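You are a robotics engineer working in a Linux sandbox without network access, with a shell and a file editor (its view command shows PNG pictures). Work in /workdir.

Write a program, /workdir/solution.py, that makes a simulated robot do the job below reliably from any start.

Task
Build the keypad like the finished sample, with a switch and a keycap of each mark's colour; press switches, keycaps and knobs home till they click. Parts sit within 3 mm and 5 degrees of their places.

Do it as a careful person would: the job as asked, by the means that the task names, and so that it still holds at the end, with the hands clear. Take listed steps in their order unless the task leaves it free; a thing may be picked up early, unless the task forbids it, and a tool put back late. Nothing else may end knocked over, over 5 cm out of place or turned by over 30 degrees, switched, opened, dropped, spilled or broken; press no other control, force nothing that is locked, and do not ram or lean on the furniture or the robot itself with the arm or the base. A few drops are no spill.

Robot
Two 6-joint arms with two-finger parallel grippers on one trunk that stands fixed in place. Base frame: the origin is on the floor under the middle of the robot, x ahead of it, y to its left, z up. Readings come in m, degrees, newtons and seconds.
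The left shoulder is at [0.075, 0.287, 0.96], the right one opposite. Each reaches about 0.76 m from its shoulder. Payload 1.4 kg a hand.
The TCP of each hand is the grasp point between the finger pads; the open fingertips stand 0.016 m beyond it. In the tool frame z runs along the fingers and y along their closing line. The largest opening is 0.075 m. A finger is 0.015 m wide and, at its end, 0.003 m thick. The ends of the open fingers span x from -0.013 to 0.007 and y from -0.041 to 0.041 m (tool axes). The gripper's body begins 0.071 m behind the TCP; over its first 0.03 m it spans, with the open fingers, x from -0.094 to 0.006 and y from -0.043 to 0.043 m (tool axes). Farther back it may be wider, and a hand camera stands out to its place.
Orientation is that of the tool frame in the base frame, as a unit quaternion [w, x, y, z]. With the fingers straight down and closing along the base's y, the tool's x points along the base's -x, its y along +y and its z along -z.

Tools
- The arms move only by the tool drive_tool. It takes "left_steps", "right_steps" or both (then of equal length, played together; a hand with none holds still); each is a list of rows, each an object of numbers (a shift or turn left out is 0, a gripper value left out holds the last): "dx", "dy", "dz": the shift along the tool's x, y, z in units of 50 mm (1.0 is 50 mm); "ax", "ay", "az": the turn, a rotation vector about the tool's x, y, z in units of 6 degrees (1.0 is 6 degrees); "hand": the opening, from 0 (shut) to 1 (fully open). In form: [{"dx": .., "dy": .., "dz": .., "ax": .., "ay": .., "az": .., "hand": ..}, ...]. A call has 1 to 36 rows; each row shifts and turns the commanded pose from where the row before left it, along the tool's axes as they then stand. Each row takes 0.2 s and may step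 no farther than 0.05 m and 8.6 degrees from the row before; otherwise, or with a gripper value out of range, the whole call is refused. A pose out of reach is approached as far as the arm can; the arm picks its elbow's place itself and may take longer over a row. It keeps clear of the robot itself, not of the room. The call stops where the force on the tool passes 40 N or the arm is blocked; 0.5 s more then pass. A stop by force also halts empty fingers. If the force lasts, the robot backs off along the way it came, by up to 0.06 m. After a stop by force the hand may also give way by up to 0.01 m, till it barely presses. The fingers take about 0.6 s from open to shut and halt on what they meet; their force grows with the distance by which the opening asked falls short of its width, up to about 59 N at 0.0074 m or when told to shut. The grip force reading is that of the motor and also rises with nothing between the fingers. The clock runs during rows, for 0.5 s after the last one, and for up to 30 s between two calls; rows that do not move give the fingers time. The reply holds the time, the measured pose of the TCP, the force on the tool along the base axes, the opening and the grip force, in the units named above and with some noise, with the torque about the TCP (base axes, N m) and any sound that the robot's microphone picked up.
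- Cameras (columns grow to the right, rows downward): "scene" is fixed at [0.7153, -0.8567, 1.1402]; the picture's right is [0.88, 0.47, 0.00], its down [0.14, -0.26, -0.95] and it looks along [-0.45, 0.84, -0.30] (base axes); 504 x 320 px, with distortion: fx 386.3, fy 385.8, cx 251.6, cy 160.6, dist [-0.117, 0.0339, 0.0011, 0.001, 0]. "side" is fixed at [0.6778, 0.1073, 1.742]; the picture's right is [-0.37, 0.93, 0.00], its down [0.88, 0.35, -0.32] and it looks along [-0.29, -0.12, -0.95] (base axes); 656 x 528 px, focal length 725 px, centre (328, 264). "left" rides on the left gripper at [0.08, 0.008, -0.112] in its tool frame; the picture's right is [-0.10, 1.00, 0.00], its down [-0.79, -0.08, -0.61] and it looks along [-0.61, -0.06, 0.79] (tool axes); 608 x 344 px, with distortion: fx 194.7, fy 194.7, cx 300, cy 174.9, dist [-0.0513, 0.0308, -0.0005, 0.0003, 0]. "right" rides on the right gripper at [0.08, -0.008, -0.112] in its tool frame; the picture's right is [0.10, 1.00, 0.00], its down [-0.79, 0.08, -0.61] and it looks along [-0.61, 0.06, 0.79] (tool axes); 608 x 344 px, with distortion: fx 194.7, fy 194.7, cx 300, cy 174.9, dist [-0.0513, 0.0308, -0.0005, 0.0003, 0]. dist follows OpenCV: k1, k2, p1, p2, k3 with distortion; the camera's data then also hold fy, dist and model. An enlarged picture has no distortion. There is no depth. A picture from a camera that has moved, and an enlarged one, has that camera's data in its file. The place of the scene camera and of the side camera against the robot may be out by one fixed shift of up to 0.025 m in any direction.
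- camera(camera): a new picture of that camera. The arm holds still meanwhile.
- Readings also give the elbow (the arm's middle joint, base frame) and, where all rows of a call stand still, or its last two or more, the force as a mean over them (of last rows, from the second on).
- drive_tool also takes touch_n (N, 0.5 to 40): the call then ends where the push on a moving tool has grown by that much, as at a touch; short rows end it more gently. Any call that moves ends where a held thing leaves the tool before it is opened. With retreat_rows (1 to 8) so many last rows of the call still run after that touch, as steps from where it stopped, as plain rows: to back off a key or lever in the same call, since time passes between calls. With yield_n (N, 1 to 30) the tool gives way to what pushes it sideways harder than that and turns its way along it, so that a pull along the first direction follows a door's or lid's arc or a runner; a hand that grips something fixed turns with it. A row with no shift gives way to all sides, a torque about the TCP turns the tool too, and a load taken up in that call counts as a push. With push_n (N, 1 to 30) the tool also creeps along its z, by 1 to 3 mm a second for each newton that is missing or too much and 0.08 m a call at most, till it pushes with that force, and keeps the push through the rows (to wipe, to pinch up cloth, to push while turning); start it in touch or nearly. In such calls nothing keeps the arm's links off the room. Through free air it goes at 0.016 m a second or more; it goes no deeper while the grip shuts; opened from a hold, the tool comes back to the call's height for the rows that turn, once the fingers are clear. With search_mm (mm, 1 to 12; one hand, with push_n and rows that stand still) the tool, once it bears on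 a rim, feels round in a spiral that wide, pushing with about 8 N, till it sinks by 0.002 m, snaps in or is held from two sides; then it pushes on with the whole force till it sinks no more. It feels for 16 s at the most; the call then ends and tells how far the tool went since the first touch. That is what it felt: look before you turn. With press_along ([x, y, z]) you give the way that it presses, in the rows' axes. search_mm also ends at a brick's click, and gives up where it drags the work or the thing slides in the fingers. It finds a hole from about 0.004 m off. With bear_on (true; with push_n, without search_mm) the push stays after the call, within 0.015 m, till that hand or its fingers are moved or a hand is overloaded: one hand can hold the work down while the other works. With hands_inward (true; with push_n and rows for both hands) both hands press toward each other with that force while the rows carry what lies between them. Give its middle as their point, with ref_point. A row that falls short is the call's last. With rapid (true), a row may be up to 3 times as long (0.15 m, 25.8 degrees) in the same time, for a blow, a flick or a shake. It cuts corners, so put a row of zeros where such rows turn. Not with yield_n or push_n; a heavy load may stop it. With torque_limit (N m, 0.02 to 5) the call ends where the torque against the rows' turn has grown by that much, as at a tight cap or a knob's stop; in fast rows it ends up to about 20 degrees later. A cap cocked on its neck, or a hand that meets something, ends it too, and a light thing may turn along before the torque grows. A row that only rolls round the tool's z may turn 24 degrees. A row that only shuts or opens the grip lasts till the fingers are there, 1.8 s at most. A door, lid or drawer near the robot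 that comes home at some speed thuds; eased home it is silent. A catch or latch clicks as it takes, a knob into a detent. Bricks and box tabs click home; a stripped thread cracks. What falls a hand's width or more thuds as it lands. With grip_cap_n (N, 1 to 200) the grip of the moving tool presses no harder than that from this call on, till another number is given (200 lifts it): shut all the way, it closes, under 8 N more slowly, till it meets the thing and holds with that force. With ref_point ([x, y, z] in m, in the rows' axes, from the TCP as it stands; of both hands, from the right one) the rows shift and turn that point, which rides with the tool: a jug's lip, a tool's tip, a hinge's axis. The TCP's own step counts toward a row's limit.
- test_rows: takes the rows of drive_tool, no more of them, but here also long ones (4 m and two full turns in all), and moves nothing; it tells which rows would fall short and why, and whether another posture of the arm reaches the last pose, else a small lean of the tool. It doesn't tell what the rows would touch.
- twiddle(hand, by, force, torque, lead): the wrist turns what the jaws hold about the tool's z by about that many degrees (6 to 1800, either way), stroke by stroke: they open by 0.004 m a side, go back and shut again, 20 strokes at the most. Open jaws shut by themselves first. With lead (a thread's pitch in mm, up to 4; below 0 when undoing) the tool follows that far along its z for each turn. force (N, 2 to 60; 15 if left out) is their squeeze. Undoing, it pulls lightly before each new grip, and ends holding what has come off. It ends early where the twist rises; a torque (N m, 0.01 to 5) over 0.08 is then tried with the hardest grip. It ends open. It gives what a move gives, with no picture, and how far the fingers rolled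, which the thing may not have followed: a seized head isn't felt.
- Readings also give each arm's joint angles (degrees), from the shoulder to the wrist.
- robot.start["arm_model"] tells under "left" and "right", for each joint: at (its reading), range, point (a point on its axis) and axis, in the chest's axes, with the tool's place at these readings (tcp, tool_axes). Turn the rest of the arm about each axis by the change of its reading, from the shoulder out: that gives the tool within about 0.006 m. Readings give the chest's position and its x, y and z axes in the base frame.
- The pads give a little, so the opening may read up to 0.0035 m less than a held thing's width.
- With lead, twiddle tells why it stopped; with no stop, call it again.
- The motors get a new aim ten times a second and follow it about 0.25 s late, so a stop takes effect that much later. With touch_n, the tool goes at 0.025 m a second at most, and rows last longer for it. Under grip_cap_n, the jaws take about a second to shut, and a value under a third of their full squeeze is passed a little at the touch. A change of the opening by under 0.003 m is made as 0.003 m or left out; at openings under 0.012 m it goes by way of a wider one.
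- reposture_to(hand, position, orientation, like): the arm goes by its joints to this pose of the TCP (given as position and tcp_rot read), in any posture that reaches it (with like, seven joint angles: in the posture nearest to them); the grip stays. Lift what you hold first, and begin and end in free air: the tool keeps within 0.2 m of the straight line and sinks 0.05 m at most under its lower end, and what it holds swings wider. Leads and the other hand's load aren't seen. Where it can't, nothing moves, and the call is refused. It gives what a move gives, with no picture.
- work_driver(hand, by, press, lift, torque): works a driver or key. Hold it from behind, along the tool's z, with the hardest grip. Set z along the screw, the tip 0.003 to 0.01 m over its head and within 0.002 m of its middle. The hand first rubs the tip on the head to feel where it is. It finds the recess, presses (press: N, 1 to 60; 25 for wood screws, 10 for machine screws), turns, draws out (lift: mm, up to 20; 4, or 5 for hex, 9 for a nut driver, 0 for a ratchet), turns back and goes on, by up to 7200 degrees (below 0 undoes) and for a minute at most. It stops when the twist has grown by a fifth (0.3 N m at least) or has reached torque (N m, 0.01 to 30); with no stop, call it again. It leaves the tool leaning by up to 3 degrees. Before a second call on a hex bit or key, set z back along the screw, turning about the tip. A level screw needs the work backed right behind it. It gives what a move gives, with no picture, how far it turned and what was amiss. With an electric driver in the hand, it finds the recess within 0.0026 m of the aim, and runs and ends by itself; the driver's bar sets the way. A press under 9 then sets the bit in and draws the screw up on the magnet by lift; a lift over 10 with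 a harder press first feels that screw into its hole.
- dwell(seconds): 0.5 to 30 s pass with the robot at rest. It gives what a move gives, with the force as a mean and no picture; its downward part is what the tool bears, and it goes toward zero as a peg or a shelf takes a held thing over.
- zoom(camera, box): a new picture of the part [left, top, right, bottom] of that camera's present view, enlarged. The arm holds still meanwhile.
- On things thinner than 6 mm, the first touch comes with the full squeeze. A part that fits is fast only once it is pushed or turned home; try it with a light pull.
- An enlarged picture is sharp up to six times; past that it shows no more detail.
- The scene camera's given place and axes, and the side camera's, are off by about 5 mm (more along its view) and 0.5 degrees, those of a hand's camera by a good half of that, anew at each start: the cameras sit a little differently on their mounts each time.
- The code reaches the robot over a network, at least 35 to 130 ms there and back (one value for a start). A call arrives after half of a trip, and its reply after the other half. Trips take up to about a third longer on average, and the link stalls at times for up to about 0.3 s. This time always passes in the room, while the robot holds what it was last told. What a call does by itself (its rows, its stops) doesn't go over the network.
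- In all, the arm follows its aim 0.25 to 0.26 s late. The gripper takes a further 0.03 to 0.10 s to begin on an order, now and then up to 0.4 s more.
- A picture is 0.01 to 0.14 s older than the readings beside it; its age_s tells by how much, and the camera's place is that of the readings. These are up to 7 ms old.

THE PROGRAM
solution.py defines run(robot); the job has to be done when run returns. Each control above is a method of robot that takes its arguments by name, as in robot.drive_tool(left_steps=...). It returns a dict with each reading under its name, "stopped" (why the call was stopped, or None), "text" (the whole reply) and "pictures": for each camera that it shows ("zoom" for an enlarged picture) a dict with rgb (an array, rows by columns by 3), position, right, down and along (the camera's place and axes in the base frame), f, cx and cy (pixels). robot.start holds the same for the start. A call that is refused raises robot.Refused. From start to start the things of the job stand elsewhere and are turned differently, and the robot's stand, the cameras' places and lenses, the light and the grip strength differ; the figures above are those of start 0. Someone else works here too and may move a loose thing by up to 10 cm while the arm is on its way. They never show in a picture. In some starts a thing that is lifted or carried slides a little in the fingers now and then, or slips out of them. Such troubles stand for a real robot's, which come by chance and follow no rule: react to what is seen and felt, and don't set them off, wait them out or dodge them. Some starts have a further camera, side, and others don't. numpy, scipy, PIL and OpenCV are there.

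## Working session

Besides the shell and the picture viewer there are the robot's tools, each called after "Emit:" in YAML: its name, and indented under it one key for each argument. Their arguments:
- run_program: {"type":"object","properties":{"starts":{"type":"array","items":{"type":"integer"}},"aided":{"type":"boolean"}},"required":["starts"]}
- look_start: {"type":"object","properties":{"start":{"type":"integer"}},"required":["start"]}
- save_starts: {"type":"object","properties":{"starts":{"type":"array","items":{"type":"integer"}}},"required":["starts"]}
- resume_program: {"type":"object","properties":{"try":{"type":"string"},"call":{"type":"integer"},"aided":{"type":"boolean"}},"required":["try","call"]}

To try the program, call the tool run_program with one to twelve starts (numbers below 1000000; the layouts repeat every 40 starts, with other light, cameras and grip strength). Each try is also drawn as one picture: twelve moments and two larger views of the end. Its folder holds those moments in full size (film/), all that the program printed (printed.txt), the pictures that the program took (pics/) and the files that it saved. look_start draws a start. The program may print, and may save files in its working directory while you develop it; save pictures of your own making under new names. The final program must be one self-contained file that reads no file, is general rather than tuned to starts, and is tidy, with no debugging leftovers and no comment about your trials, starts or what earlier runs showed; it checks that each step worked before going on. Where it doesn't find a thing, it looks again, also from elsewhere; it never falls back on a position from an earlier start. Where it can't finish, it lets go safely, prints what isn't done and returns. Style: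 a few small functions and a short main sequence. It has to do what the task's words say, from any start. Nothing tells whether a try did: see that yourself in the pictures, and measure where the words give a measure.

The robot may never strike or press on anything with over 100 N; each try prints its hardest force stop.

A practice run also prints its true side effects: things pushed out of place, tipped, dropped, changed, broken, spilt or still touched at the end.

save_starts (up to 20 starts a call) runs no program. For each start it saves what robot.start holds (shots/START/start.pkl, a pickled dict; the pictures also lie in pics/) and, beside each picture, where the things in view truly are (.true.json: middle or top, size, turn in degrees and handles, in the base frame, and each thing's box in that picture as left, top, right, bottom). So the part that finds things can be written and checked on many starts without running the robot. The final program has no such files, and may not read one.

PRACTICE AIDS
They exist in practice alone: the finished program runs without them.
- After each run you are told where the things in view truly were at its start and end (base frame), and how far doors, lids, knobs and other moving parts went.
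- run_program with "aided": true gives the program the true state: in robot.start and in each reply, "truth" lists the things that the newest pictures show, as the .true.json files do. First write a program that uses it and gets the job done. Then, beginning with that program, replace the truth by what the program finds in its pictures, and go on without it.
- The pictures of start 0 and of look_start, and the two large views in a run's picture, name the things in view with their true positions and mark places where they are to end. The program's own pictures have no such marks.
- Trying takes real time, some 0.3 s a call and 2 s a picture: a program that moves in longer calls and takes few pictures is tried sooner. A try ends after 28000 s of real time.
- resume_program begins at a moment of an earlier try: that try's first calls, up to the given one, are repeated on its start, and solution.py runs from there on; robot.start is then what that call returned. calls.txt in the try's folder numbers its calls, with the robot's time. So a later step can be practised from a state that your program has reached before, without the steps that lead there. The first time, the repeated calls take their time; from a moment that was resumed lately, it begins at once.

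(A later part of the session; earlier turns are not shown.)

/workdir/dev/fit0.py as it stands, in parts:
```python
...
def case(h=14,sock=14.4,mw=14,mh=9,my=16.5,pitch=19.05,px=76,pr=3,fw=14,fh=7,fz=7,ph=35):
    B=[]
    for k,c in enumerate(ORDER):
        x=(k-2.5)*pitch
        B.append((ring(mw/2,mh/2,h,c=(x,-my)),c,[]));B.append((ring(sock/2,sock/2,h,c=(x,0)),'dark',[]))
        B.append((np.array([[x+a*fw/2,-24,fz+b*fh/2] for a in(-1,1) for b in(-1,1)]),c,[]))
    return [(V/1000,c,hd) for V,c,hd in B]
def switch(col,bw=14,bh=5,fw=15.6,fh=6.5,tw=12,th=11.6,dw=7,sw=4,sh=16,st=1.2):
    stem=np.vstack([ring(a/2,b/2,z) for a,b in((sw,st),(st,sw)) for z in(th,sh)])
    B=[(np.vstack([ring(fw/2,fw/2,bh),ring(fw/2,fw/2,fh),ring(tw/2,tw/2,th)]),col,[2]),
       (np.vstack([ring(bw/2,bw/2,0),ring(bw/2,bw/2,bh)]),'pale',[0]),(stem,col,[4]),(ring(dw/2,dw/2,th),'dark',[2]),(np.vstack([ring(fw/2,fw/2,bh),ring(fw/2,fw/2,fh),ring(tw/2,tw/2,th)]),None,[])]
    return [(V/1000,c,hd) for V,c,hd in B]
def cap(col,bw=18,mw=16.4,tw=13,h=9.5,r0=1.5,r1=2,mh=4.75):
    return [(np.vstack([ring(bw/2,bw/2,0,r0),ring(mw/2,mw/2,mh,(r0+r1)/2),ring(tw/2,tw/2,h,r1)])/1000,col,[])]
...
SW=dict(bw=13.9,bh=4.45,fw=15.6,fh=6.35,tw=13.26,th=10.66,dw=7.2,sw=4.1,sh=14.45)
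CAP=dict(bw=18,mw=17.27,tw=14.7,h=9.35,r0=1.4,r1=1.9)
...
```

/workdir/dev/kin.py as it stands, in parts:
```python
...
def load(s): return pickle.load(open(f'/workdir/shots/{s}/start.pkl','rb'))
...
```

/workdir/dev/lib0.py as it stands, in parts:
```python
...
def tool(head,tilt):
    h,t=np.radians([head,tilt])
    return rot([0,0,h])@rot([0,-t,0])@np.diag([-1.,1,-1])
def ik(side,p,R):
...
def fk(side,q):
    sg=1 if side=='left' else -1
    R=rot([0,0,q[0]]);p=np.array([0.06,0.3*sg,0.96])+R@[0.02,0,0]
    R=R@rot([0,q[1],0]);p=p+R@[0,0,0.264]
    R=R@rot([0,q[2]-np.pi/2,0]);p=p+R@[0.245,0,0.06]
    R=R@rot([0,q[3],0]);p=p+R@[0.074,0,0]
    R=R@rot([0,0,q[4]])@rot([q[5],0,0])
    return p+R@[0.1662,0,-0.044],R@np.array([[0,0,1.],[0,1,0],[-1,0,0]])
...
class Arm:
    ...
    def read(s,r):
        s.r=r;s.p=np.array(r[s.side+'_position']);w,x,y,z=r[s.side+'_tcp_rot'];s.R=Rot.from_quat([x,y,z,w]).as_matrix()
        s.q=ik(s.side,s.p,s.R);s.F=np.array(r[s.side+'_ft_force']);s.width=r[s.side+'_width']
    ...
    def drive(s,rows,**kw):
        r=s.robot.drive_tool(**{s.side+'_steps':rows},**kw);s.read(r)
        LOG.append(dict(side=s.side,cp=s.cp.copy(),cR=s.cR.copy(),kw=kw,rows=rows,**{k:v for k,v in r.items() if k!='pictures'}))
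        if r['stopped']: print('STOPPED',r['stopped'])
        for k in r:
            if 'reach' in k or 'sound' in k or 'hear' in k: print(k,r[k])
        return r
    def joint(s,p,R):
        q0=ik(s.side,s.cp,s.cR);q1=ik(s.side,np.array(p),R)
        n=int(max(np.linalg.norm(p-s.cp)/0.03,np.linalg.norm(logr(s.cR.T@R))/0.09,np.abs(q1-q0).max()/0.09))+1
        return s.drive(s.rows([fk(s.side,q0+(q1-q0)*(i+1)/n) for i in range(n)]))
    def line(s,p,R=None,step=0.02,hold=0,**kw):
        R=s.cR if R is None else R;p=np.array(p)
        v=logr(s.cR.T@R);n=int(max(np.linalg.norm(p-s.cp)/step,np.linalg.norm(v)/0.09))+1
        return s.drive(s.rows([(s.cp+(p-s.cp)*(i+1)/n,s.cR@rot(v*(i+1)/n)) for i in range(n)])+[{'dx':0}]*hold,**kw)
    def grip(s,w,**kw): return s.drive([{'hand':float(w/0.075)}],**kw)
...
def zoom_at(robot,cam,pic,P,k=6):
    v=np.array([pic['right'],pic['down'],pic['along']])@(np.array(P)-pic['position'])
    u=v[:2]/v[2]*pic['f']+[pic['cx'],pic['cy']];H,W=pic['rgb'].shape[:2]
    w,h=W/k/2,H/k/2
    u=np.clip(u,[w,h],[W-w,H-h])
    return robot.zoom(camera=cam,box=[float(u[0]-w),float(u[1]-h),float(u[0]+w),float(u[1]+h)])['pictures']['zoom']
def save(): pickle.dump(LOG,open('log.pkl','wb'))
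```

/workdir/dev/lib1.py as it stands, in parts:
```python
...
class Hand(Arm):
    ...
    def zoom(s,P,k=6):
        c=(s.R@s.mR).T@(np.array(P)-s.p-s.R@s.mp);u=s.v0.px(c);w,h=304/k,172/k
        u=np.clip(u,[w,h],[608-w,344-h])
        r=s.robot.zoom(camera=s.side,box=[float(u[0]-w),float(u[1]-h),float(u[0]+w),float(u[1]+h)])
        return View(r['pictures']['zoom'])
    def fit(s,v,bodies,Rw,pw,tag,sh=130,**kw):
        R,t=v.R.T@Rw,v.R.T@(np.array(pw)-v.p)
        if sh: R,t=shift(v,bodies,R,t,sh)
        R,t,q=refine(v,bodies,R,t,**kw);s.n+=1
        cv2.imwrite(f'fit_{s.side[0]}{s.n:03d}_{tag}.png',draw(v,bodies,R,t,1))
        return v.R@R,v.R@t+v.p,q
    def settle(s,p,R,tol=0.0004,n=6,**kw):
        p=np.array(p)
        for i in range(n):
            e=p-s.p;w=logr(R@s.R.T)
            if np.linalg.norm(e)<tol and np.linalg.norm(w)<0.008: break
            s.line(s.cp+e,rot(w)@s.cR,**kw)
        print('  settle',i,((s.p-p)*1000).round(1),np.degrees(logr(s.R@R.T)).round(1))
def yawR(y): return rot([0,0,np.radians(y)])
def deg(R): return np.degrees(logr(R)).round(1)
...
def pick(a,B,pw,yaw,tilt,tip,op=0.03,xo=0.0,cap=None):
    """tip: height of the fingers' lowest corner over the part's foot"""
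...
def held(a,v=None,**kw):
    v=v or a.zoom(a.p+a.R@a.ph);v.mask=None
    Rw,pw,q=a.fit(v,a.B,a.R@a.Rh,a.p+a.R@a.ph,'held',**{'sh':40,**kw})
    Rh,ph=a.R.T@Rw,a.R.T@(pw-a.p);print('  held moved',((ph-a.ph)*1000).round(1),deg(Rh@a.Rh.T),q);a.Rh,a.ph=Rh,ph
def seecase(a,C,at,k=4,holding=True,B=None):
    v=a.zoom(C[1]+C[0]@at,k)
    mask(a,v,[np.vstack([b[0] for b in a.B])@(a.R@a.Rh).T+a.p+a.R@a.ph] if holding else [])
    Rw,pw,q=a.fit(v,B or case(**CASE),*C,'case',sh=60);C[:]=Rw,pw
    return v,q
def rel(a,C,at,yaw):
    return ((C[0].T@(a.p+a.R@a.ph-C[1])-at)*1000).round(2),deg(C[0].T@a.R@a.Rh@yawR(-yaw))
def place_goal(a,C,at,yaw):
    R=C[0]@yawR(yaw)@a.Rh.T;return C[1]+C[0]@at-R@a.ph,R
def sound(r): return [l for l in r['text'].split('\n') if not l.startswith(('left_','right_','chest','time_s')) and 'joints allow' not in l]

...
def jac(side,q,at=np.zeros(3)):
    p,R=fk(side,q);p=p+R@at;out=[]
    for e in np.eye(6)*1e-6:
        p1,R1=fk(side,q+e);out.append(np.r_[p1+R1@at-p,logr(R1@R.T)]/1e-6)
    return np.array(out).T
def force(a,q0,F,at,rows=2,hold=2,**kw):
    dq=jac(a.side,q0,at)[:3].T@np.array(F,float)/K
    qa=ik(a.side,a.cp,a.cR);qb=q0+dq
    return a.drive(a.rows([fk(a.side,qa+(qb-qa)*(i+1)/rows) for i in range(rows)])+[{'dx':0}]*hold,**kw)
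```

View /workdir/view/g.png

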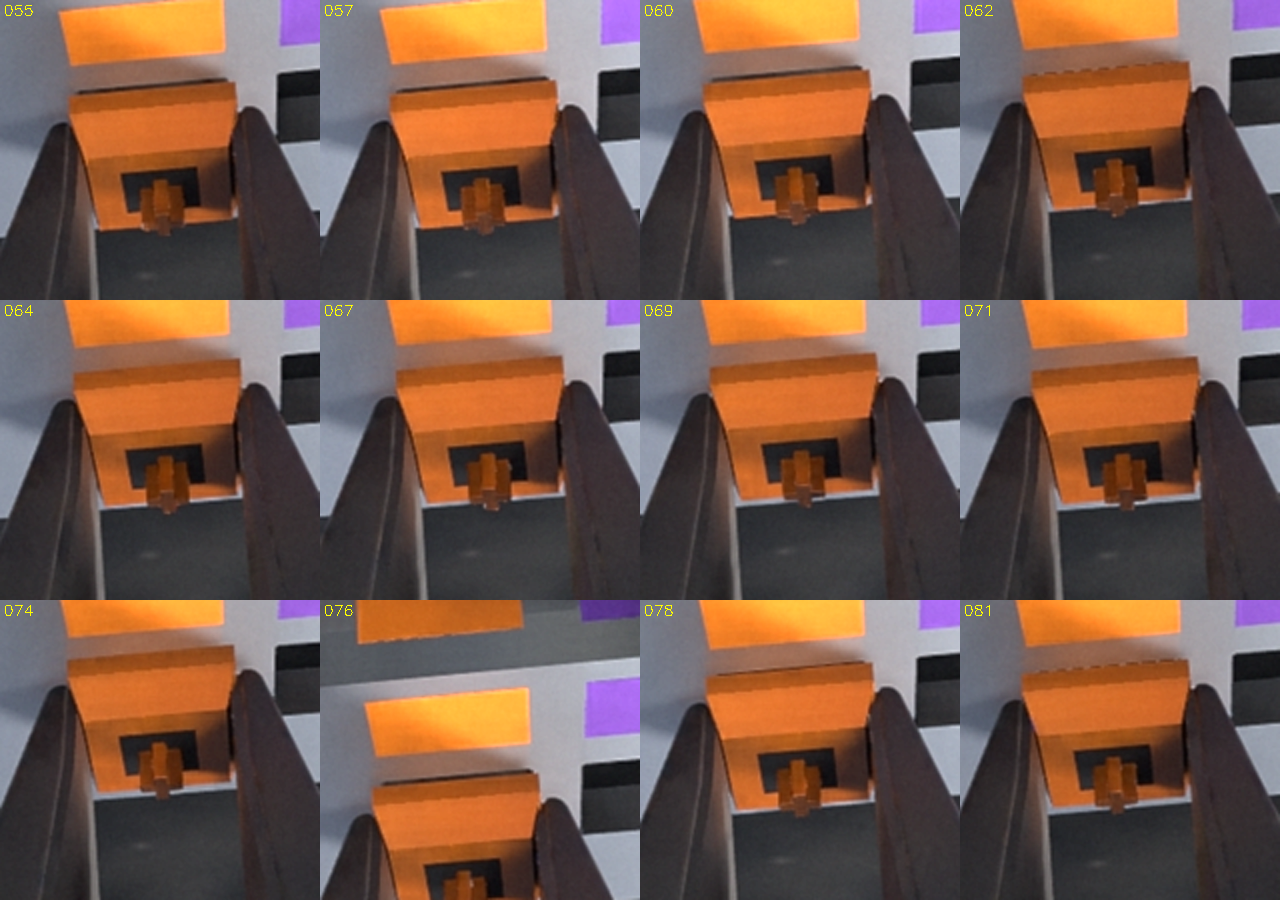

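```bash
cd /workdir; python3 - <<'E'
import re
s=open('dev/lib0.py').read()
s=s.replace("        if r['stopped']: print('STOPPED',r['stopped'])\n","        if r['stopped']:\n            print('STOPPED',r['stopped'])\n            if 'commanded pose is now the measured' in r['stopped']: s.cp,s.cR=s.p.copy(),s.R.copy()\n")
open('dev/lib0.py','w').write(s)
E
cat > dev/e8.py <<'E'
import sys; sys.path.insert(0,'/workdir/dev')
from lib1 import *
up=np.array([0,0,1.])
tip=np.array([0.005,0,0.016])
def st(a,tag):
    qc=ik(a.side,a.cp,a.cR);print(tag,(a.p*1000).round(1),'gap',((a.p-a.cp)*1000).round(0),np.degrees(a.q-qc).round(1),a.r.get('left_mean force'),sound(a.r)[1:])
def touch(a,xy,head,tilt):
    R=tool(head,tilt);p=np.array([*xy,0.75])-R@tip
    a.joint(p+0.06*up,R);a.line(p+0.01*up);a.line(p-0.008*up,step=0.004,hold=2);st(a,'touch')
def run(robot):
    a=Hand(robot,'left');a.grip(0)
    for xy,h,t in(((0.40,0.335),0,10),((0.48,0.19),-15,10),((0.58,0.05),-25,28)):
        touch(a,xy,h,t);q0=a.q.copy()
        for f in(10,15,18,21,24,27,30,33,36,39):
            r=force(a,q0,[0,0,-f],tip,rows=4);st(a,f)
            if r['stopped']: break
        force(a,q0,[0,0,0],tip,6);a.line(a.cp+0.06*up)
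    for xy,h,t in(((0.58,0.05),-25,28),):
        touch(a,xy,h,t);q0=a.q.copy()
        d=fk(a.side,q0+jac(a.side,q0,tip)[:3].T@[0,0,-1]/K)[0]-fk(a.side,q0)[0];print(d*1000)
        force(a,q0,[0,0,-18],tip,rows=4);st(a,18)
        for i in range(2):
            r=a.drive([{'dx':0}]*15,push_n=30,press_along=[float(x) for x in a.cR.T@[0,0,-1]]);st(a,'push');print(r['text'][-600:])
        a.drive([{'dx':0}]*4);st(a,'after')
        a.line(a.cp+0.01*up,hold=3);st(a,'after')
        a.line(a.cp+0.1*up,hold=3);st(a,'after')
    save()
E
cp dev/e8.py solution.py
```

```text
(no output)
```

Emit:
run_program:
  starts: [12]

```text
start 12: the program ran to its end; ended at 90 s after 49 calls; force stops 0; side effects: none; picture: runs/012_start12/film.png
truly, at the start (base frame, m): keypad case middle [0.52, 0.07, 0.768], turned -90.0 degrees; keypad bezel middle [0.405, 0.07, 0.754], turned -90.0 degrees; green key switch middle [0.455, 0.076, 0.758], turned -64.0 degrees; green keycap middle [0.594, -0.094, 0.755], turned -81.0 degrees; red key switch middle [0.42, 0.402, 0.758], turned -45.0 degrees; red keycap middle [0.569, -0.165, 0.755], turned -166.0 degrees; blue key switch middle [0.458, 0.026, 0.758], turned 21.0 degrees; blue keycap middle [0.499, -0.077, 0.755], turned 17.0 degrees; yellow key switch middle [0.394, 0.266, 0.758], turned -176.0 degrees; yellow keycap middle [0.417, -0.079, 0.755], turned 64.0 degrees; purple key switch middle [0.45, 0.273, 0.758], turned -144.0 degrees; purple keycap middle [0.573, -0.024, 0.755], turned -126.0 degrees; orange key switch middle [0.397, 0.204, 0.758], turned -49.0 degrees; orange keycap middle [0.453, -0.027, 0.755], turned -1.0 degrees; brass knob middle [0.545, -0.075, 0.758], turned -105.0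 degrees; brass knob middle [0.413, -0.211, 0.758], turned -152.0 degrees
truly, at the end (base frame, m): keypad case middle [0.52, 0.07, 0.768], turned -90.0 degrees; keypad bezel middle [0.405, 0.07, 0.754], turned -90.0 degrees; green key switch middle [0.455, 0.076, 0.758], turned -64.0 degrees; green keycap middle [0.594, -0.094, 0.755], turned -81.0 degrees; red key switch middle [0.42, 0.402, 0.758], turned -45.0 degrees; red keycap middle [0.569, -0.165, 0.755], turned -166.0 degrees; blue key switch middle [0.458, 0.026, 0.758], turned 21.0 degrees; blue keycap middle [0.499, -0.077, 0.755], turned 17.0 degrees; yellow key switch middle [0.394, 0.266, 0.758], turned -176.0 degrees; yellow keycap middle [0.417, -0.079, 0.755], turned 64.0 degrees; purple key switch middle [0.45, 0.273, 0.758], turned -144.0 degrees; purple keycap middle [0.573, -0.024, 0.755], turned -126.0 degrees; orange key switch middle [0.397, 0.204, 0.758], turned -49.0 degrees; orange keycap middle [0.453, -0.027, 0.755], turned -1.0 degrees; brass knob middle [0.545, -0.075, 0.758], turned -105.0 degrees; brass knob middle [0.413, -0.211, 0.758], turned -152.0 degrees
pped in row 6 (left hand): the arm was blocked (hand on something outside); the commanded pose is now the measured one
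21 [573.9  51.7 770.9] gap [0. 0. 0.] [0. 0. 0. 0. 0. 0.] [0.41, -0.45, 22.94] ['stopped in row 6 (left hand): the arm was blocked (hand on something outside); the commanded pose is now the measured one']
touch [571.4  53.4 769.6] gap [-6.  2. 11.] [-0.1 -1.3 -0.5  3.3 -0.  -0. ] [0.93, -0.35, 7.46] []
[-3.7761  1.8175 -5.4221]
18 [566.7  55.5 763.8] gap [ 70. -34.  79.] [ 0.  -6.9 -3.3 -7.1 -0.1  0. ] [4.3, -2.09, 18.03] []
STOPPED stopped in row 15 (left hand): the arm was blocked (hand on something outside); the commanded pose is now the measured one
push [571.5  53.8 770.2] gap [0. 0. 0.] [0. 0. 0. 0. 0. 0.] [-4.84, 2.13, 25.2] ['stopped in row 15 (left hand): the arm was blocked (hand on something outside); the commanded pose is now the measured one']

right_tcp_rot: [0.001, -0.001, 1.0, 0.005]
right_ft_force: [0.7, 0.5, 1.0]
right_mean force: [0.03, -0.03, -0.09]
right_torque: [-0.03, 0.0, 0.0]
right_width: 0.0749
right_grasp_force: 0.1
right_joint angles: [28.5, 11.5, 0.0, 85.6, 82.5, 89.6, 28.3]
right_elbow: [0.124, -0.2651, 1.2189]
left joints allow a turn about the tool's z of: [120.0, -120.0]
chest position: [0.0, -0.0001, 0.96]
chest axes: [[1.0, 0.0, 0.0001], [0.0, 1.0, 0.0], [-0.0001, 0.0, 1.0]]
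stops so far: 3
stopped in row 15 (left hand): the arm was blocked (hand on something outside); the commanded pose is now the measured one
push [572.2  53.3 765.2] gap [ 1. -1. -5.] [-0.1  1.2 -1.4  0.5  0.2 -0.2] [-9.45, 4.44, 18.17] []
 66.3, 0.0, 52.2, 36.2, 90.4, 0.7]
left_elbow: [0.296, 0.1861, 1.066]
right_position: [0.3011, -0.1442, 1.0076]
right_tcp_rot: [0.001, -0.001, 1.0, 0.005]
right_ft_force: [0.0, 0.6, 0.5]
right_mean force: [0.12, 0.14, 0.04]
right_torque: [-0.01, -0.01, 0.0]
right_width: 0.0749
right_grasp_force: 0.1
right_joint angles: [28.5, 11.5, 0.0, 85.6, 82.5, 89.6, 28.3]
right_elbow: [0.124, -0.2651, 1.2189]
left joints allow a turn about the tool's z of: [120.0, -120.0]
chest position: [-0.0007, 0.0002, 0.9601]
chest axes: [[1.0, 0.0, 0.0008], [0.0, 1.0, -0.0001], [-0.0008, 0.0001, 1.0]]
stops so far: 3
after [572.1  53.3 765.1] gap [ 1. -1. -5.] [-0.1  1.3 -1.6  0.8  0.2 -0.2] [-11.16, 5.29, 26.22] []
after [572.2  53.4 766. ] gap [  1.  -0. -14.] [-0.   2.1 -1.  -0.6  0.2 -0.1] [-8.56, 4.07, 23.43] []
after [563.   58.  781.7] gap [ -9.   4. -99.] [ -0.    2.9  16.2 -16.2   0.   -0. ] [1.37, -0.77, -2.43] []
```

```bash
cd /workdir; cut -c1-260 runs/012_start12/printed.txt | grep -v '^right_\|^chest'
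```

```text
touch [404.1 334.5 766. ] gap [ 2. -1.  7.] [-0.2 -1.1 -0.4  1.1  0.4 -0.4] [-0.95, 0.07, 5.14] []
10 [403.6 334.4 765.4] gap [17.  2. 16.] [-0.  -2.2 -1.4  0.3  0.2  0. ] [-0.67, -0.45, 10.07] []
15 [403.3 334.3 764.9] gap [25.  3. 24.] [-0.  -3.4 -1.8  0.   0.2  0.1] [2.06, -0.03, 13.9] []
18 [403.2 334.1 764.7] gap [31.  3. 28.] [-0.1 -4.  -2.3  0.2  0.3  0.1] [0.73, 0.18, 16.11] []
21 [402.9 334.2 764.4] gap [36.  4. 32.] [-0.  -4.7 -2.5 -0.   0.3  0.1] [1.16, -0.09, 18.59] []
24 [402.9 334.4 763.8] gap [41.  5. 36.] [-0.  -5.1 -3.2  0.4  0.4  0. ] [-0.38, -0.33, 21.09] []
27 [402.5 334.2 763.4] gap [47.  5. 40.] [-0.1 -5.8 -3.5  0.3  0.4  0.1] [0.34, 0.07, 23.85] []
30 [400.1 334.4 762.1] gap [50.  6. 42.] [ 0.1 -6.4 -3.6  0.4  0.2  0.2] [1.33, -0.5, 26.91] []
33 [399.3 334.4 761.2] gap [55.  7. 46.] [ 0.1 -7.  -4.   0.5  0.3  0.2] [2.15, 0.18, 28.79] []
36 [397.7 334.6 758.6] gap [59.  8. 47.] [ 0.2 -7.2 -4.4  0.5  0.4  0.2] [0.73, -0.42, 29.8] []
39 [397.5 334.8 758.3] gap [65.  9. 50.] [ 0.3 -7.9 -4.7  0.5  0.3  0.2] [2.23, -0.76, 32.45] []
touch [485.  190.3 767.1] gap [3. 1. 8.] [ 0.2 -1.  -0.3  0.7  0.1  0.2] [-2.94, 1.03, 3.12] []
10 [484.4 191.3 766.2] gap [20. -4. 26.] [ 0.2 -2.9 -1.6  0.1 -0.1  0. ] [-1.87, -0.32, 8.92] []
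15 [484.1 191.  765.1] gap [30. -7. 38.] [ 0.1 -4.2 -2.4  0.2 -0.  -0. ] [-2.2, 0.08, 13.12] []
18 [483.8 191.3 764.6] gap [36. -9. 45.] [ 0.1 -5.1 -2.7  0.1  0.  -0. ] [-2.16, 0.16, 16.01] []
21 [483.7 191.4 764.1] gap [ 43. -10.  51.] [ 0.1 -5.7 -3.5  0.4 -0.   0. ] [1.39, -0.87, 19.13] []
24 [483.6 191.1 763.7] gap [ 50. -12.  58.] [ 0.1 -6.7 -3.8  0.1  0.   0.1] [1.04, -0.51, 21.29] []
27 [482.1 191.3 762.4] gap [ 56. -14.  64.] [ 0.  -7.5 -4.   0.1  0.1  0. ] [0.72, -0.51, 23.79] []
30 [481.3 192.  761.3] gap [ 62. -15.  69.] [ 0.1 -8.2 -4.6  0.4  0.1  0.1] [-0.01, -0.41, 26.84] []
33 [480.3 192.2 759.3] gap [ 68. -17.  74.] [ 0.1 -8.8 -5.2  0.5  0.   0.1] [1.18, -1.24, 28.6] []
36 [478.8 192.5 756.5] gap [ 74. -18.  77.] [ 0.2 -9.6 -5.1 -0.1 -0.1  0. ] [2.67, -1.94, 30.42] []
STOPPED stopped in row 6 (left hand): the arm was blocked (hand on something outside); the commanded pose is now the measured one
39 [484.9 190.4 766.9] gap [0. 0. 0.] [0. 0. 0. 0. 0. 0.] [-0.19, -1.28, 32.66] ['stopped in row 6 (left hand): the arm was blocked (hand on something outside); the commanded pose is now the measured one']
touch [572.7  52.3 769.5] gap [-4.  1. 11.] [-0.  -1.2 -0.5  2.8 -0.2 -0. ] [-0.74, 0.76, 9.04] []
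10 [570.8  52.3 767.3] gap [ 39. -20.  49.] [-0.1 -3.7 -2.3 -3.9 -0.1  0. ] [1.93, -0.16, 13.25] []
15 [569.3  53.2 765.6] gap [ 59. -29.  70.] [-0.1 -5.9 -2.7 -6.3  0.1  0. ] [-0.78, 0.69, 17.87] []
18 [568.6  53.6 764.4] gap [ 72. -35.  81.] [-0.1 -7.  -3.4 -7.4  0.1 -0.1] [-2.22, 0.84, 20.51] []
STOPPED stopped in row 6 (left hand): the arm was blocked (hand on something outside); the commanded pose is now the measured one
21 [573.9  51.7 770.9] gap [0. 0. 0.] [0. 0. 0. 0. 0. 0.] [0.41, -0.45, 22.94] ['stopped in row 6 (left hand): the arm was blocked (hand on something outside); the commanded pose is now the measured one']
touch [571.4  53.4 769.6] gap [-6.  2. 11.] [-0.1 -1.3 -0.5  3.3 -0.  -0. ] [0.93, -0.35, 7.46] []
[-3.7761  1.8175 -5.4221]
18 [566.7  55.5 763.8] gap [ 70. -34.  79.] [ 0.  -6.9 -3.3 -7.1 -0.1  0. ] [4.3, -2.09, 18.03] []
STOPPED stopped in row 15 (left hand): the arm was blocked (hand on something outside); the commanded pose is now the measured one
push [571.5  53.8 770.2] gap [0. 0. 0.] [0. 0. 0. 0. 0. 0.] [-4.84, 2.13, 25.2] ['stopped in row 15 (left hand): the arm was blocked (hand on something outside); the commanded pose is now the measured one']

left joints allow a turn about the tool's z of: [120.0, -120.0]
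stops so far: 3
stopped in row 15 (left hand): the arm was blocked (hand on something outside); the commanded pose is now the measured one
push [572.2  53.3 765.2] gap [ 1. -1. -5.] [-0.1  1.2 -1.4  0.5  0.2 -0.2] [-9.45, 4.44, 18.17] []
 66.3, 0.0, 52.2, 36.2, 90.4, 0.7]
left_elbow: [0.296, 0.1861, 1.066]
left joints allow a turn about the tool's z of: [120.0, -120.0]
stops so far: 3
after [572.1  53.3 765.1] gap [ 1. -1. -5.] [-0.1  1.3 -1.6  0.8  0.2 -0.2] [-11.16, 5.29, 26.22] []
after [572.2  53.4 766. ] gap [  1.  -0. -14.] [-0.   2.1 -1.  -0.6  0.2 -0.1] [-8.56, 4.07, 23.43] []
after [563.   58.  781.7] gap [ -9.   4. -99.] [ -0.    2.9  16.2 -16.2   0.   -0. ] [1.37, -0.77, -2.43] []
```

```bash
cd /workdir; cat > dev/e9.py <<'E'
import sys; sys.path.insert(0,'/workdir/dev')
from lib1 import *
up=np.array([0,0,1.])
def approach(a,C,at,yaw,hs=(0.02,0.006,0.002,0.002)):
    a.line(a.cp+[0,0,0.02])
    a.joint(*place_goal(a,C,at+0.04*up,yaw))
    for h in hs:
        a.settle(*place_goal(a,C,at+h*up,yaw),tol=0.001 if h>0.005 else 0.0005,hold=2)
        v,q=seecase(a,C,at);print(h,rel(a,C,at,yaw))
def down(a,C,at,n=5,step=0.0025):
    for i in range(n):
        e=rel(a,C,at,90)[0]/1000;e[2]=0
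        a.line(a.cp-[0,0,step]-C[0]@e*0.8,hold=2);v,q=seecase(a,C,at)
        print(i,*rel(a,C,at,90),((a.p-a.cp)*1000).round(1),a.r.get('left_mean force'),sound(a.r))
def ramp(a,C,at,tip,fs=(3,6,9,12,15,18,21,24,27,30,33,36,39),look=True):
    q0=a.q.copy();out=np.array([0.93,-0.37,0])
    for f in fs:
        force(a,q0,-f*up+out*max(0,f-15)*0.35,tip)
        if look: v,q=seecase(a,C,at)
        print('F',f,*rel(a,C,at,90),round(np.linalg.norm(a.p-a.cp),3),a.r.get('left_mean force'),sound(a.r))
        if any('click' in l for l in sound(a.r)) or a.r['stopped']: break
    force(a,q0,[0,0,0],tip,6)
def run(robot):
    a=Hand(robot,'left');P=robot.start['pictures'];a.off=np.array([-0.0029,0.0035,-0.0003])
    pick(a,switch('green',**SW),[0.455,0.076,0.75],-64,17,0.0075,op=0.025)
    C=[yawR(-90),np.array([0.52,0.07,0.75])];at=np.array([-2.5*0.01905,0,0.014])
    approach(a,C,at,90)
    down(a,C,at)
    ramp(a,C,at,a.ph)
    held(a,sh=0)
    zoom_at(robot,'scene',P['scene'],[0.52,0.118,0.77],6)
    a.grip(0.019);a.line(a.cp+[0,0,0.03])
    zoom_at(robot,'scene',P['scene'],[0.52,0.118,0.77],6)
    v,q=seecase(a,C,at,holding=False);Rw,pw,q=a.fit(v,a.B,C[0]@yawR(90),C[1]+C[0]@(at-0.004*up),'sw',sh=0);print('lies',C[0].T@(pw-C[1])-at,deg(C[0].T@Rw@yawR(-90)),q)
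    a.line(a.cp+[0,0,0.03])
    pick(a,cap('orange',**CAP),[0.453,-0.027,0.75],-1,20,0.004)
    at=at+up*0.0062
    approach(a,C,at,90,(0.02,0.01,0.007,0.006))
    zoom_at(robot,'scene',P['scene'],[0.52,0.118,0.77],6)
    down(a,C,at,7)
    ramp(a,C,at,a.ph)
    held(a,sh=0)
    zoom_at(robot,'scene',P['scene'],[0.52,0.118,0.77],6)
    a.grip(0.022);a.line(a.cp+[0,0,0.03])
    zoom_at(robot,'scene',P['scene'],[0.52,0.118,0.77],6)
    v,q=seecase(a,C,at,holding=False);Rw,pw,q=a.fit(v,a.B,C[0]@yawR(90),C[1]+C[0]@(at),'cap',sh=20);print('lies',C[0].T@(pw-C[1])-at,deg(C[0].T@Rw@yawR(-90)),q)
    save()
E
cp dev/e9.py solution.py; cd dev; python3 - <<'E'
from lib0 import *
for p,h,t in(([0.455,0.076,0.77],-64,17),([0.52,0.118,0.80],0,17),([0.52,0.118,0.82],0,17),([0.453,-0.027,0.77],0,20),([0.453,-0.027,0.83],0,20)):
    q=ik('left',np.array(p),tool(h,t));print(None if q is None else np.degrees(q).round())
E
```

```text
[-29.  47.  87.  32. -10.  34.]
[-22.  52.  70.  42.   6. -21.]
[-22.  51.  68.  46.   6. -21.]
[-41.  58.  66.  40.  13. -39.]
[-41.  53.  61.  51.  13. -39.]
```

Emit:
run_program:
  starts: [12]

```text
start 12: the program ran to its end; ended at 139 s after 151 calls; force stops 0; side effects: none; picture: runs/013_start12/film.png
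truly, at the start (base frame, m): keypad case middle [0.52, 0.07, 0.768], turned -90.0 degrees; keypad bezel middle [0.405, 0.07, 0.754], turned -90.0 degrees; green key switch middle [0.455, 0.076, 0.758], turned -64.0 degrees; green keycap middle [0.594, -0.094, 0.755], turned -81.0 degrees; red key switch middle [0.42, 0.402, 0.758], turned -45.0 degrees; red keycap middle [0.569, -0.165, 0.755], turned -166.0 degrees; blue key switch middle [0.458, 0.026, 0.758], turned 21.0 degrees; blue keycap middle [0.499, -0.077, 0.755], turned 17.0 degrees; yellow key switch middle [0.394, 0.266, 0.758], turned -176.0 degrees; yellow keycap middle [0.417, -0.079, 0.755], turned 64.0 degrees; purple key switch middle [0.45, 0.273, 0.758], turned -144.0 degrees; purple keycap middle [0.573, -0.024, 0.755], turned -126.0 degrees; orange key switch middle [0.397, 0.204, 0.758], turned -49.0 degrees; orange keycap middle [0.453, -0.027, 0.755], turned -1.0 degrees; brass knob middle [0.545, -0.075, 0.758], turned -105.0 degrees; brass knob middle [0.413, -0.211, 0.758], turned -152.0 degrees
truly, at the end (base frame, m): keypad case middle [0.52, 0.07, 0.768], turned -90.0 degrees; keypad bezel middle [0.405, 0.07, 0.754], turned -90.0 degrees; green key switch middle [0.52, 0.118, 0.769], turned 0.0 degrees; green keycap middle [0.594, -0.094, 0.755], turned -81.0 degrees; red key switch middle [0.42, 0.402, 0.758], turned -45.0 degrees; red keycap middle [0.569, -0.165, 0.755], turned -166.0 degrees; blue key switch middle [0.458, 0.026, 0.758], turned 21.0 degrees; blue keycap middle [0.499, -0.077, 0.755], turned 17.0 degrees; yellow key switch middle [0.394, 0.266, 0.758], turned -176.0 degrees; yellow keycap middle [0.417, -0.079, 0.755], turned 64.0 degrees; purple key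 switch middle [0.45, 0.273, 0.758], turned -144.0 degrees; purple keycap middle [0.573, -0.024, 0.755], turned -126.0 degrees; orange key switch middle [0.397, 0.204, 0.758], turned -49.0 degrees; orange keycap middle [0.52, 0.117, 0.777], turned 0.0 degrees; brass knob middle [0.545, -0.075, 0.758], turned -105.0 degrees; brass knob middle [0.413, -0.211, 0.758], turned -152.0 degrees
0.6 -0.1]
grip 0.0164 51.2
  held moved [-1.5  0.5  1.5] [ 0.3 -2.4 -0.1] (167, 0.61)
held [-0.1 -3.1  0.2] [-3.   3.9 22.3]
  settle 3 [-0.1  0.3 -0.6] [-0.2 -0.3 -0. ]
0.02 (array([-0.16, -0.29, 19.51]), array([ 0.3, -0.1, -0. ]))
  settle 2 [-0.3 -0.4  0.2] [-0.1 -0.1 -0.1]
0.01 (array([ 0.26,  0.27, 10.61]), array([ 0.1, -0.1, -0.1]))
  settle 1 [-0.1 -0.  -0.3] [ 0.2  0.1 -0.2]
0.007 (array([-0.15, -0.38,  6.89]), array([-0.1,  0.1, -0.2]))
  settle 0 [-0.4  0.1  0.9] [ 0.1  0.1 -0.2]
0.006 (array([-0.16, -0.38,  6.86]), array([-0.1,  0.1, -0.2]))
0 [ 0.18 -0.2   4.  ] [-0.  -0.  -0.1] [-3.8  0.4 -9.1] [-2.06, 0.66, 1.42] ['stops so far: 1']
1 [0.18 0.85 2.69] [ 0.2 -0.1 -0.1] [-2.9  0.4 -8.2] [-0.06, 0.17, 1.6] ['stops so far: 1']
2 [0.01 1.01 1.42] [ 0.2  0.1 -0.1] [-1.5  1.3 -6.4] [-0.47, 0.48, 1.97] ['stops so far: 1']
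3 [-0.14  1.37 -0.11] [0.4 0.  0. ] [-1.   0.5 -5.9] [-0.56, 0.15, 2.13] ['stops so far: 1']
4 [-0.03  1.5  -0.18] [ 0.5 -0.   0. ] [ 0.1  0.3 -3.6] [2.42, -0.76, 3.29] ['stops so far: 1']
5 [ 0.    1.68 -0.09] [ 1.  -0.2  0. ] [ 1.1  0.2 -1.2] [1.45, -0.46, 3.98] ['stops so far: 1']
6 [-0.11  1.92 -0.44] [ 1.1 -0.3 -0.1] [2.4 0.  1.1] [3.53, -1.18, 4.97] ['stops so far: 1']
F 3 [-0.25  2.06 -0.31] [ 1.1 -0.2 -0.1] 0.014 [-3.28, 1.59, 7.1] ['stops so far: 1']
F 6 [-0.23  1.95 -0.58] [ 1.2 -0.2  0. ] 0.029 [-2.83, 1.28, 9.81] ['stops so far: 1']
F 9 [-0.03  1.99 -0.73] [ 1.2 -0.3  0.1] 0.043 [2.11, -0.63, 13.26] ['stops so far: 1']
F 12 [-0.34  1.88 -0.92] [ 1.2 -0.2  0. ] 0.057 [1.58, -0.54, 15.67] ['stops so far: 1']
F 15 [-0.1   1.83 -1.02] [ 1.2 -0.3  0.1] 0.07 [-0.38, 0.24, 17.66] ['stops so far: 1']
F 18 [-0.01  2.   -0.81] [ 1.3 -0.4 -0. ] 0.077 [0.26, -0.11, 21.48] ['stops so far: 1']
F 21 [ 0.29  1.73 -0.98] [ 1.1 -0.3  0.1] 0.084 [-1.8, 0.59, 23.76] ['stops so far: 1']
F 24 [-0.08  1.96 -0.97] [ 1.2 -0.3  0.2] 0.089 [-1.46, 0.99, 26.31] ['stops so far: 1']
F 27 [ 0.04  2.   -0.76] [ 1.1 -0.2  0. ] 0.095 [-2.02, 1.0, 28.38] ['stops so far: 1']
F 30 [-0.14  1.95 -1.16] [ 1.2 -0.2  0.1] 0.099 [-4.56, 1.5, 30.17] ['stops so far: 1']
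STOPPED stopped in row 4 (left hand): the arm was blocked; the commanded pose is now the measured one
F 33 [-0.41  1.31 -1.06] [ 1.1 -0.2  0.1] 0.0 [0.14, -0.44, 33.96] ['stops so far: 2', 'stopped in row 4 (left hand): the arm was blocked; the commanded pose is now the measured one']
  held moved [ 0.8 -0.3 -1.7] [-0.6 -2.2 -0.3] (165, 0.73)
lies [0.0001 0.0002 0.0002] [ 3.1 -0.   0.3] (107, 0.85)
```

```bash
cd /workdir; cut -c1-200 runs/013_start12/printed.txt | grep -v 'settle' | head -40
```

```text
part [ -1.2  -1.4 -63.3] [0.4584 0.0708 0.7531] (225, 1.0)
part [ -1.2  -1.5 -63.1] [0.4591 0.0722 0.7533] (236, 1.0)
grip 0.014 51.1
  held moved [ 0.3  0.2 -0.3] [-0.1  0.2 -0.1] (205, 0.84)
held [0.3 0.3 0.2] [ 1.7  3.7 23.4]
0.02 (array([-0.59, -2.76, 15.78]), array([-1.2,  1.3, -1.2]))
0.006 (array([1.37, 0.26, 5.74]), array([ 0.1,  0.2, -0.3]))
0.002 (array([-0.16,  0.18,  2.56]), array([-0. , -0.2,  0.1]))
0.002 (array([-0.4 , -0.72, -0.68]), array([ 0.2, -0.1,  0.3]))
0 [-0.37 -0.75 -0.65] [ 0.2 -0.1  0.3] [-1.1 -0.3 -1.1] [-2.74, 1.37, -0.2] []
1 [-0.28 -0.39 -0.65] [ 0.2 -0.1  0.3] [-1.4  0.   1.3] [-2.7, 1.17, 1.05] []
2 [-0.41 -0.44 -2.31] [ 0.2 -0.1  0.3] [-1.7  0.1  2.1] [-3.34, 1.53, 1.48] []
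3 [-0.6  -0.32 -2.76] [ 0.2 -0.1  0.3] [-2.2  0.4  3.9] [-3.36, 1.13, 3.1] []
4 [-0.55 -0.21 -2.76] [ 0.2 -0.1  0.3] [-2.3  0.9  6.2] [-5.16, 1.85, 3.08] []
F 3 [-0.6  -0.13 -2.57] [ 0.2 -0.   0.2] 0.015 [0.79, 0.03, 2.71] []
F 6 [-1.16 -0.28 -2.73] [0.2 0.  0.2] 0.028 [0.08, -0.07, 5.75] []
F 9 [-0.57 -0.37 -2.84] [ 0.3 -0.1  0.2] 0.042 [3.99, -1.8, 8.84] []
F 12 [-0.41 -0.78 -2.87] [ 0.3 -0.1  0.4] 0.056 [0.66, -0.17, 11.66] []
F 15 [-0.37 -0.8  -3.36] [ 0.3 -0.1  0.3] 0.069 [0.19, -0.04, 13.64] []
heard snap
F 18 [-0.22 -1.07 -4.08] [ 0.1 -0.3  0.2] 0.075 [-0.32, -0.22, 16.33] ['heard: snap']
F 21 [-0.13 -1.06 -4.16] [ 0.  -0.3  0.2] 0.082 [-0.46, 0.05, 18.84] []
F 24 [-0.45 -0.98 -4.48] [ 0.2 -0.3  0.2] 0.088 [0.6, -0.29, 22.26] []
F 27 [-0.17 -1.49 -4.55] [ 0.1 -0.3  0.4] 0.095 [-2.65, 0.9, 24.84] []
F 30 [-0.36 -1.09 -4.03] [ 0.  -0.3  0.3] 0.103 [-5.22, 1.98, 26.96] []
F 33 [-0.39 -1.15 -4.18] [ 0.1 -0.2  0.2] 0.105 [-2.67, 0.74, 29.5] []
F 36 [-0.05 -1.27 -4.54] [ 0.1 -0.3  0.2] 0.11 [-4.62, 1.35, 31.59] []
STOPPED stopped in row 4 (left hand): the arm was blocked; the commanded pose is now the measured one
F 39 [-0.34 -1.36 -4.34] [-0.2 -0.1 -0.2] 0.0 [-4.16, 1.91, 35.02] ['stops so far: 1', 'stopped in row 4 (left hand): the arm was blocked; the commanded pose is now the measured one']
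  held moved [-2.  -0.2  1.9] [-0.5 -3.8 -0.4] (172, 0.66)
lies [ 0.      0.0001 -0.0044] [0.  0.1 0.5] (113, 0.88)
part [-2.1 -2.9  0.1] [ 0.4557 -0.0297  0.7543] (162, 0.83)
part [-1.7 -2.3  0.3] [ 0.4553 -0.03    0.7544] (167, 0.84)
grip 0.0164 51.2
  held moved [-1.5  0.5  1.5] [ 0.3 -2.4 -0.1] (167, 0.61)
held [-0.1 -3.1  0.2] [-3.   3.9 22.3]
0.02 (array([-0.16, -0.29, 19.51]), array([ 0.3, -0.1, -0. ]))
0.01 (array([ 0.26,  0.27, 10.61]), array([ 0.1, -0.1, -0.1]))
0.007 (array([-0.15, -0.38,  6.89]), array([-0.1,  0.1, -0.2]))
0.006 (array([-0.16, -0.38,  6.86]), array([-0.1,  0.1, -0.2]))
```

```bash
cd /workdir/runs/013_start12; python3 - <<'E'
import cv2,glob,numpy as np,json
fs=sorted(glob.glob('fit*case.png'))
ims=[]
for f in [fs[i] for i in (8,10,11,12,13,14,15,22,26,28,29,30,33,38,43,-1)]:
    im=cv2.imread(f)[90:290,200:420];im=cv2.resize(im,None,fx=1.5,fy=1.5,interpolation=cv2.INTER_CUBIC);im=np.clip(im*1.3,0,255).astype(np.uint8);cv2.putText(im,f[5:8],(3,15),0,0.5,(0,255,255));ims.append(im)
while len(ims)%4: ims.append(ims[0]*0)
cv2.imwrite('/workdir/view/g.png',np.vstack([np.hstack(ims[i:i+4]) for i in range(0,len(ims),4)]))
for f in sorted(glob.glob('pics/*zoom.json')):
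    j=json.load(open(f))
    if j['position'][2]>1.0: print(f,j['position'])
E
```

```text
pics/081_zoom.json [0.9625, 0.5688, 1.1974]
pics/084_zoom.json [0.9625, 0.5688, 1.1974]
pics/126_zoom.json [0.9625, 0.5688, 1.1974]
pics/169_zoom.json [0.9625, 0.5688, 1.1974]
pics/173_zoom.json [0.9625, 0.5688, 1.1974]
```

View /workdir/view/g.png

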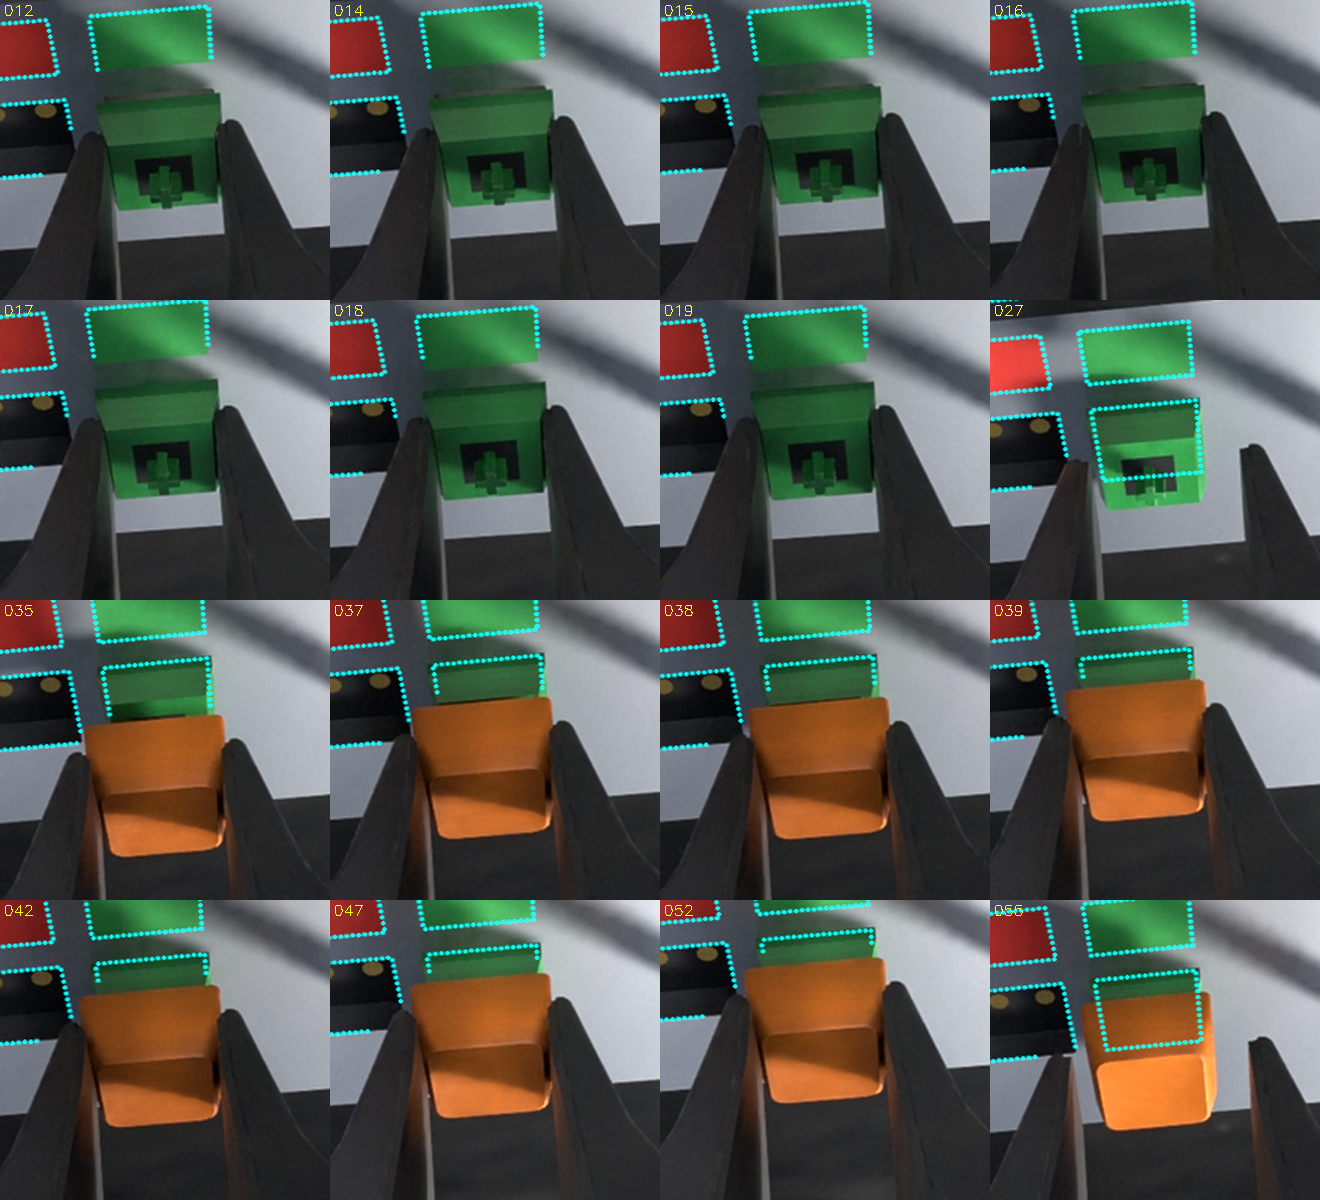

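```bash
cd /workdir/dev; cat vis0.py; cat > maps.py <<'E'
import sys,cv2,numpy as np
from kin import load,truth
def ortho(p,res=0.002,x0=0.2,x1=0.76,y0=-0.45,y1=0.6,z=0.755):
    X,Y=np.meshgrid(np.arange(x1,x0,-res),np.arange(y1,y0,-res),indexing='ij')
    V=(np.stack([X,Y,X*0+z],-1)-p['position'])@np.array([p['right'],p['down'],p['along']]).T
    u=V[...,:2]/V[...,2:]*p['f']+[p['cx']-.5,p['cy']-.5]
    return cv2.remap(p['rgb'][:,:,::-1].copy(),u[...,0].astype('f4'),u[...,1].astype('f4'),cv2.INTER_LINEAR)
ims=[]
for s in range(int(sys.argv[1]),int(sys.argv[2])):
    im=ortho(load(s)['pictures']['side']);im=(255*(im/255.)**0.7).astype('u1')
    px=lambda x,y:(int((0.6-y)/0.002),int((0.76-x)/0.002))
    for y in(.3,-.3): cv2.circle(im,px(0.06,y),int(0.49/0.002),(0,255,255),1)
    cv2.putText(im,str(s),(5,20),0,0.7,(0,255,0),2);ims.append(im)
while len(ims)%3: ims.append(ims[0]*0)
cv2.imwrite('/workdir/view/g.png',np.vstack([np.hstack(ims[i:i+3]) for i in range(0,len(ims),3)]))
E
python3 maps.py 0 15
```

```text
import numpy as np, cv2, json, glob
def pic(run,n):
    f=glob.glob(f'/workdir/runs/{run}*/pics/{n:03d}_*.png')[0] if isinstance(n,int) else glob.glob(f'/workdir/runs/{run}*/pics/{n}.png')[0]
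    d={k:(np.array(v) if isinstance(v,list) else v) for k,v in json.load(open(f[:-4]+'.json')).items()}
    d['rgb']=cv2.imread(f)[:,:,::-1].copy();return d
def proj(p,P):
    v=(np.asarray(P)-p['position'])@np.array([p['right'],p['down'],p['along']]).T
    return v[...,:2]/v[...,2:]*p['f']+[p['cx'],p['cy']]
def rect(p,c,z,hx,hy,res):
    X,Y=np.meshgrid(np.arange(-hx,hx,res),np.arange(-hy,hy,res),indexing='ij')
    u=proj(p,np.stack([X+c[0],Y+c[1],X*0+z],-1)).astype(np.float32)
    return cv2.remap(p['rgb'],u[...,0],u[...,1],cv2.INTER_CUBIC)
```

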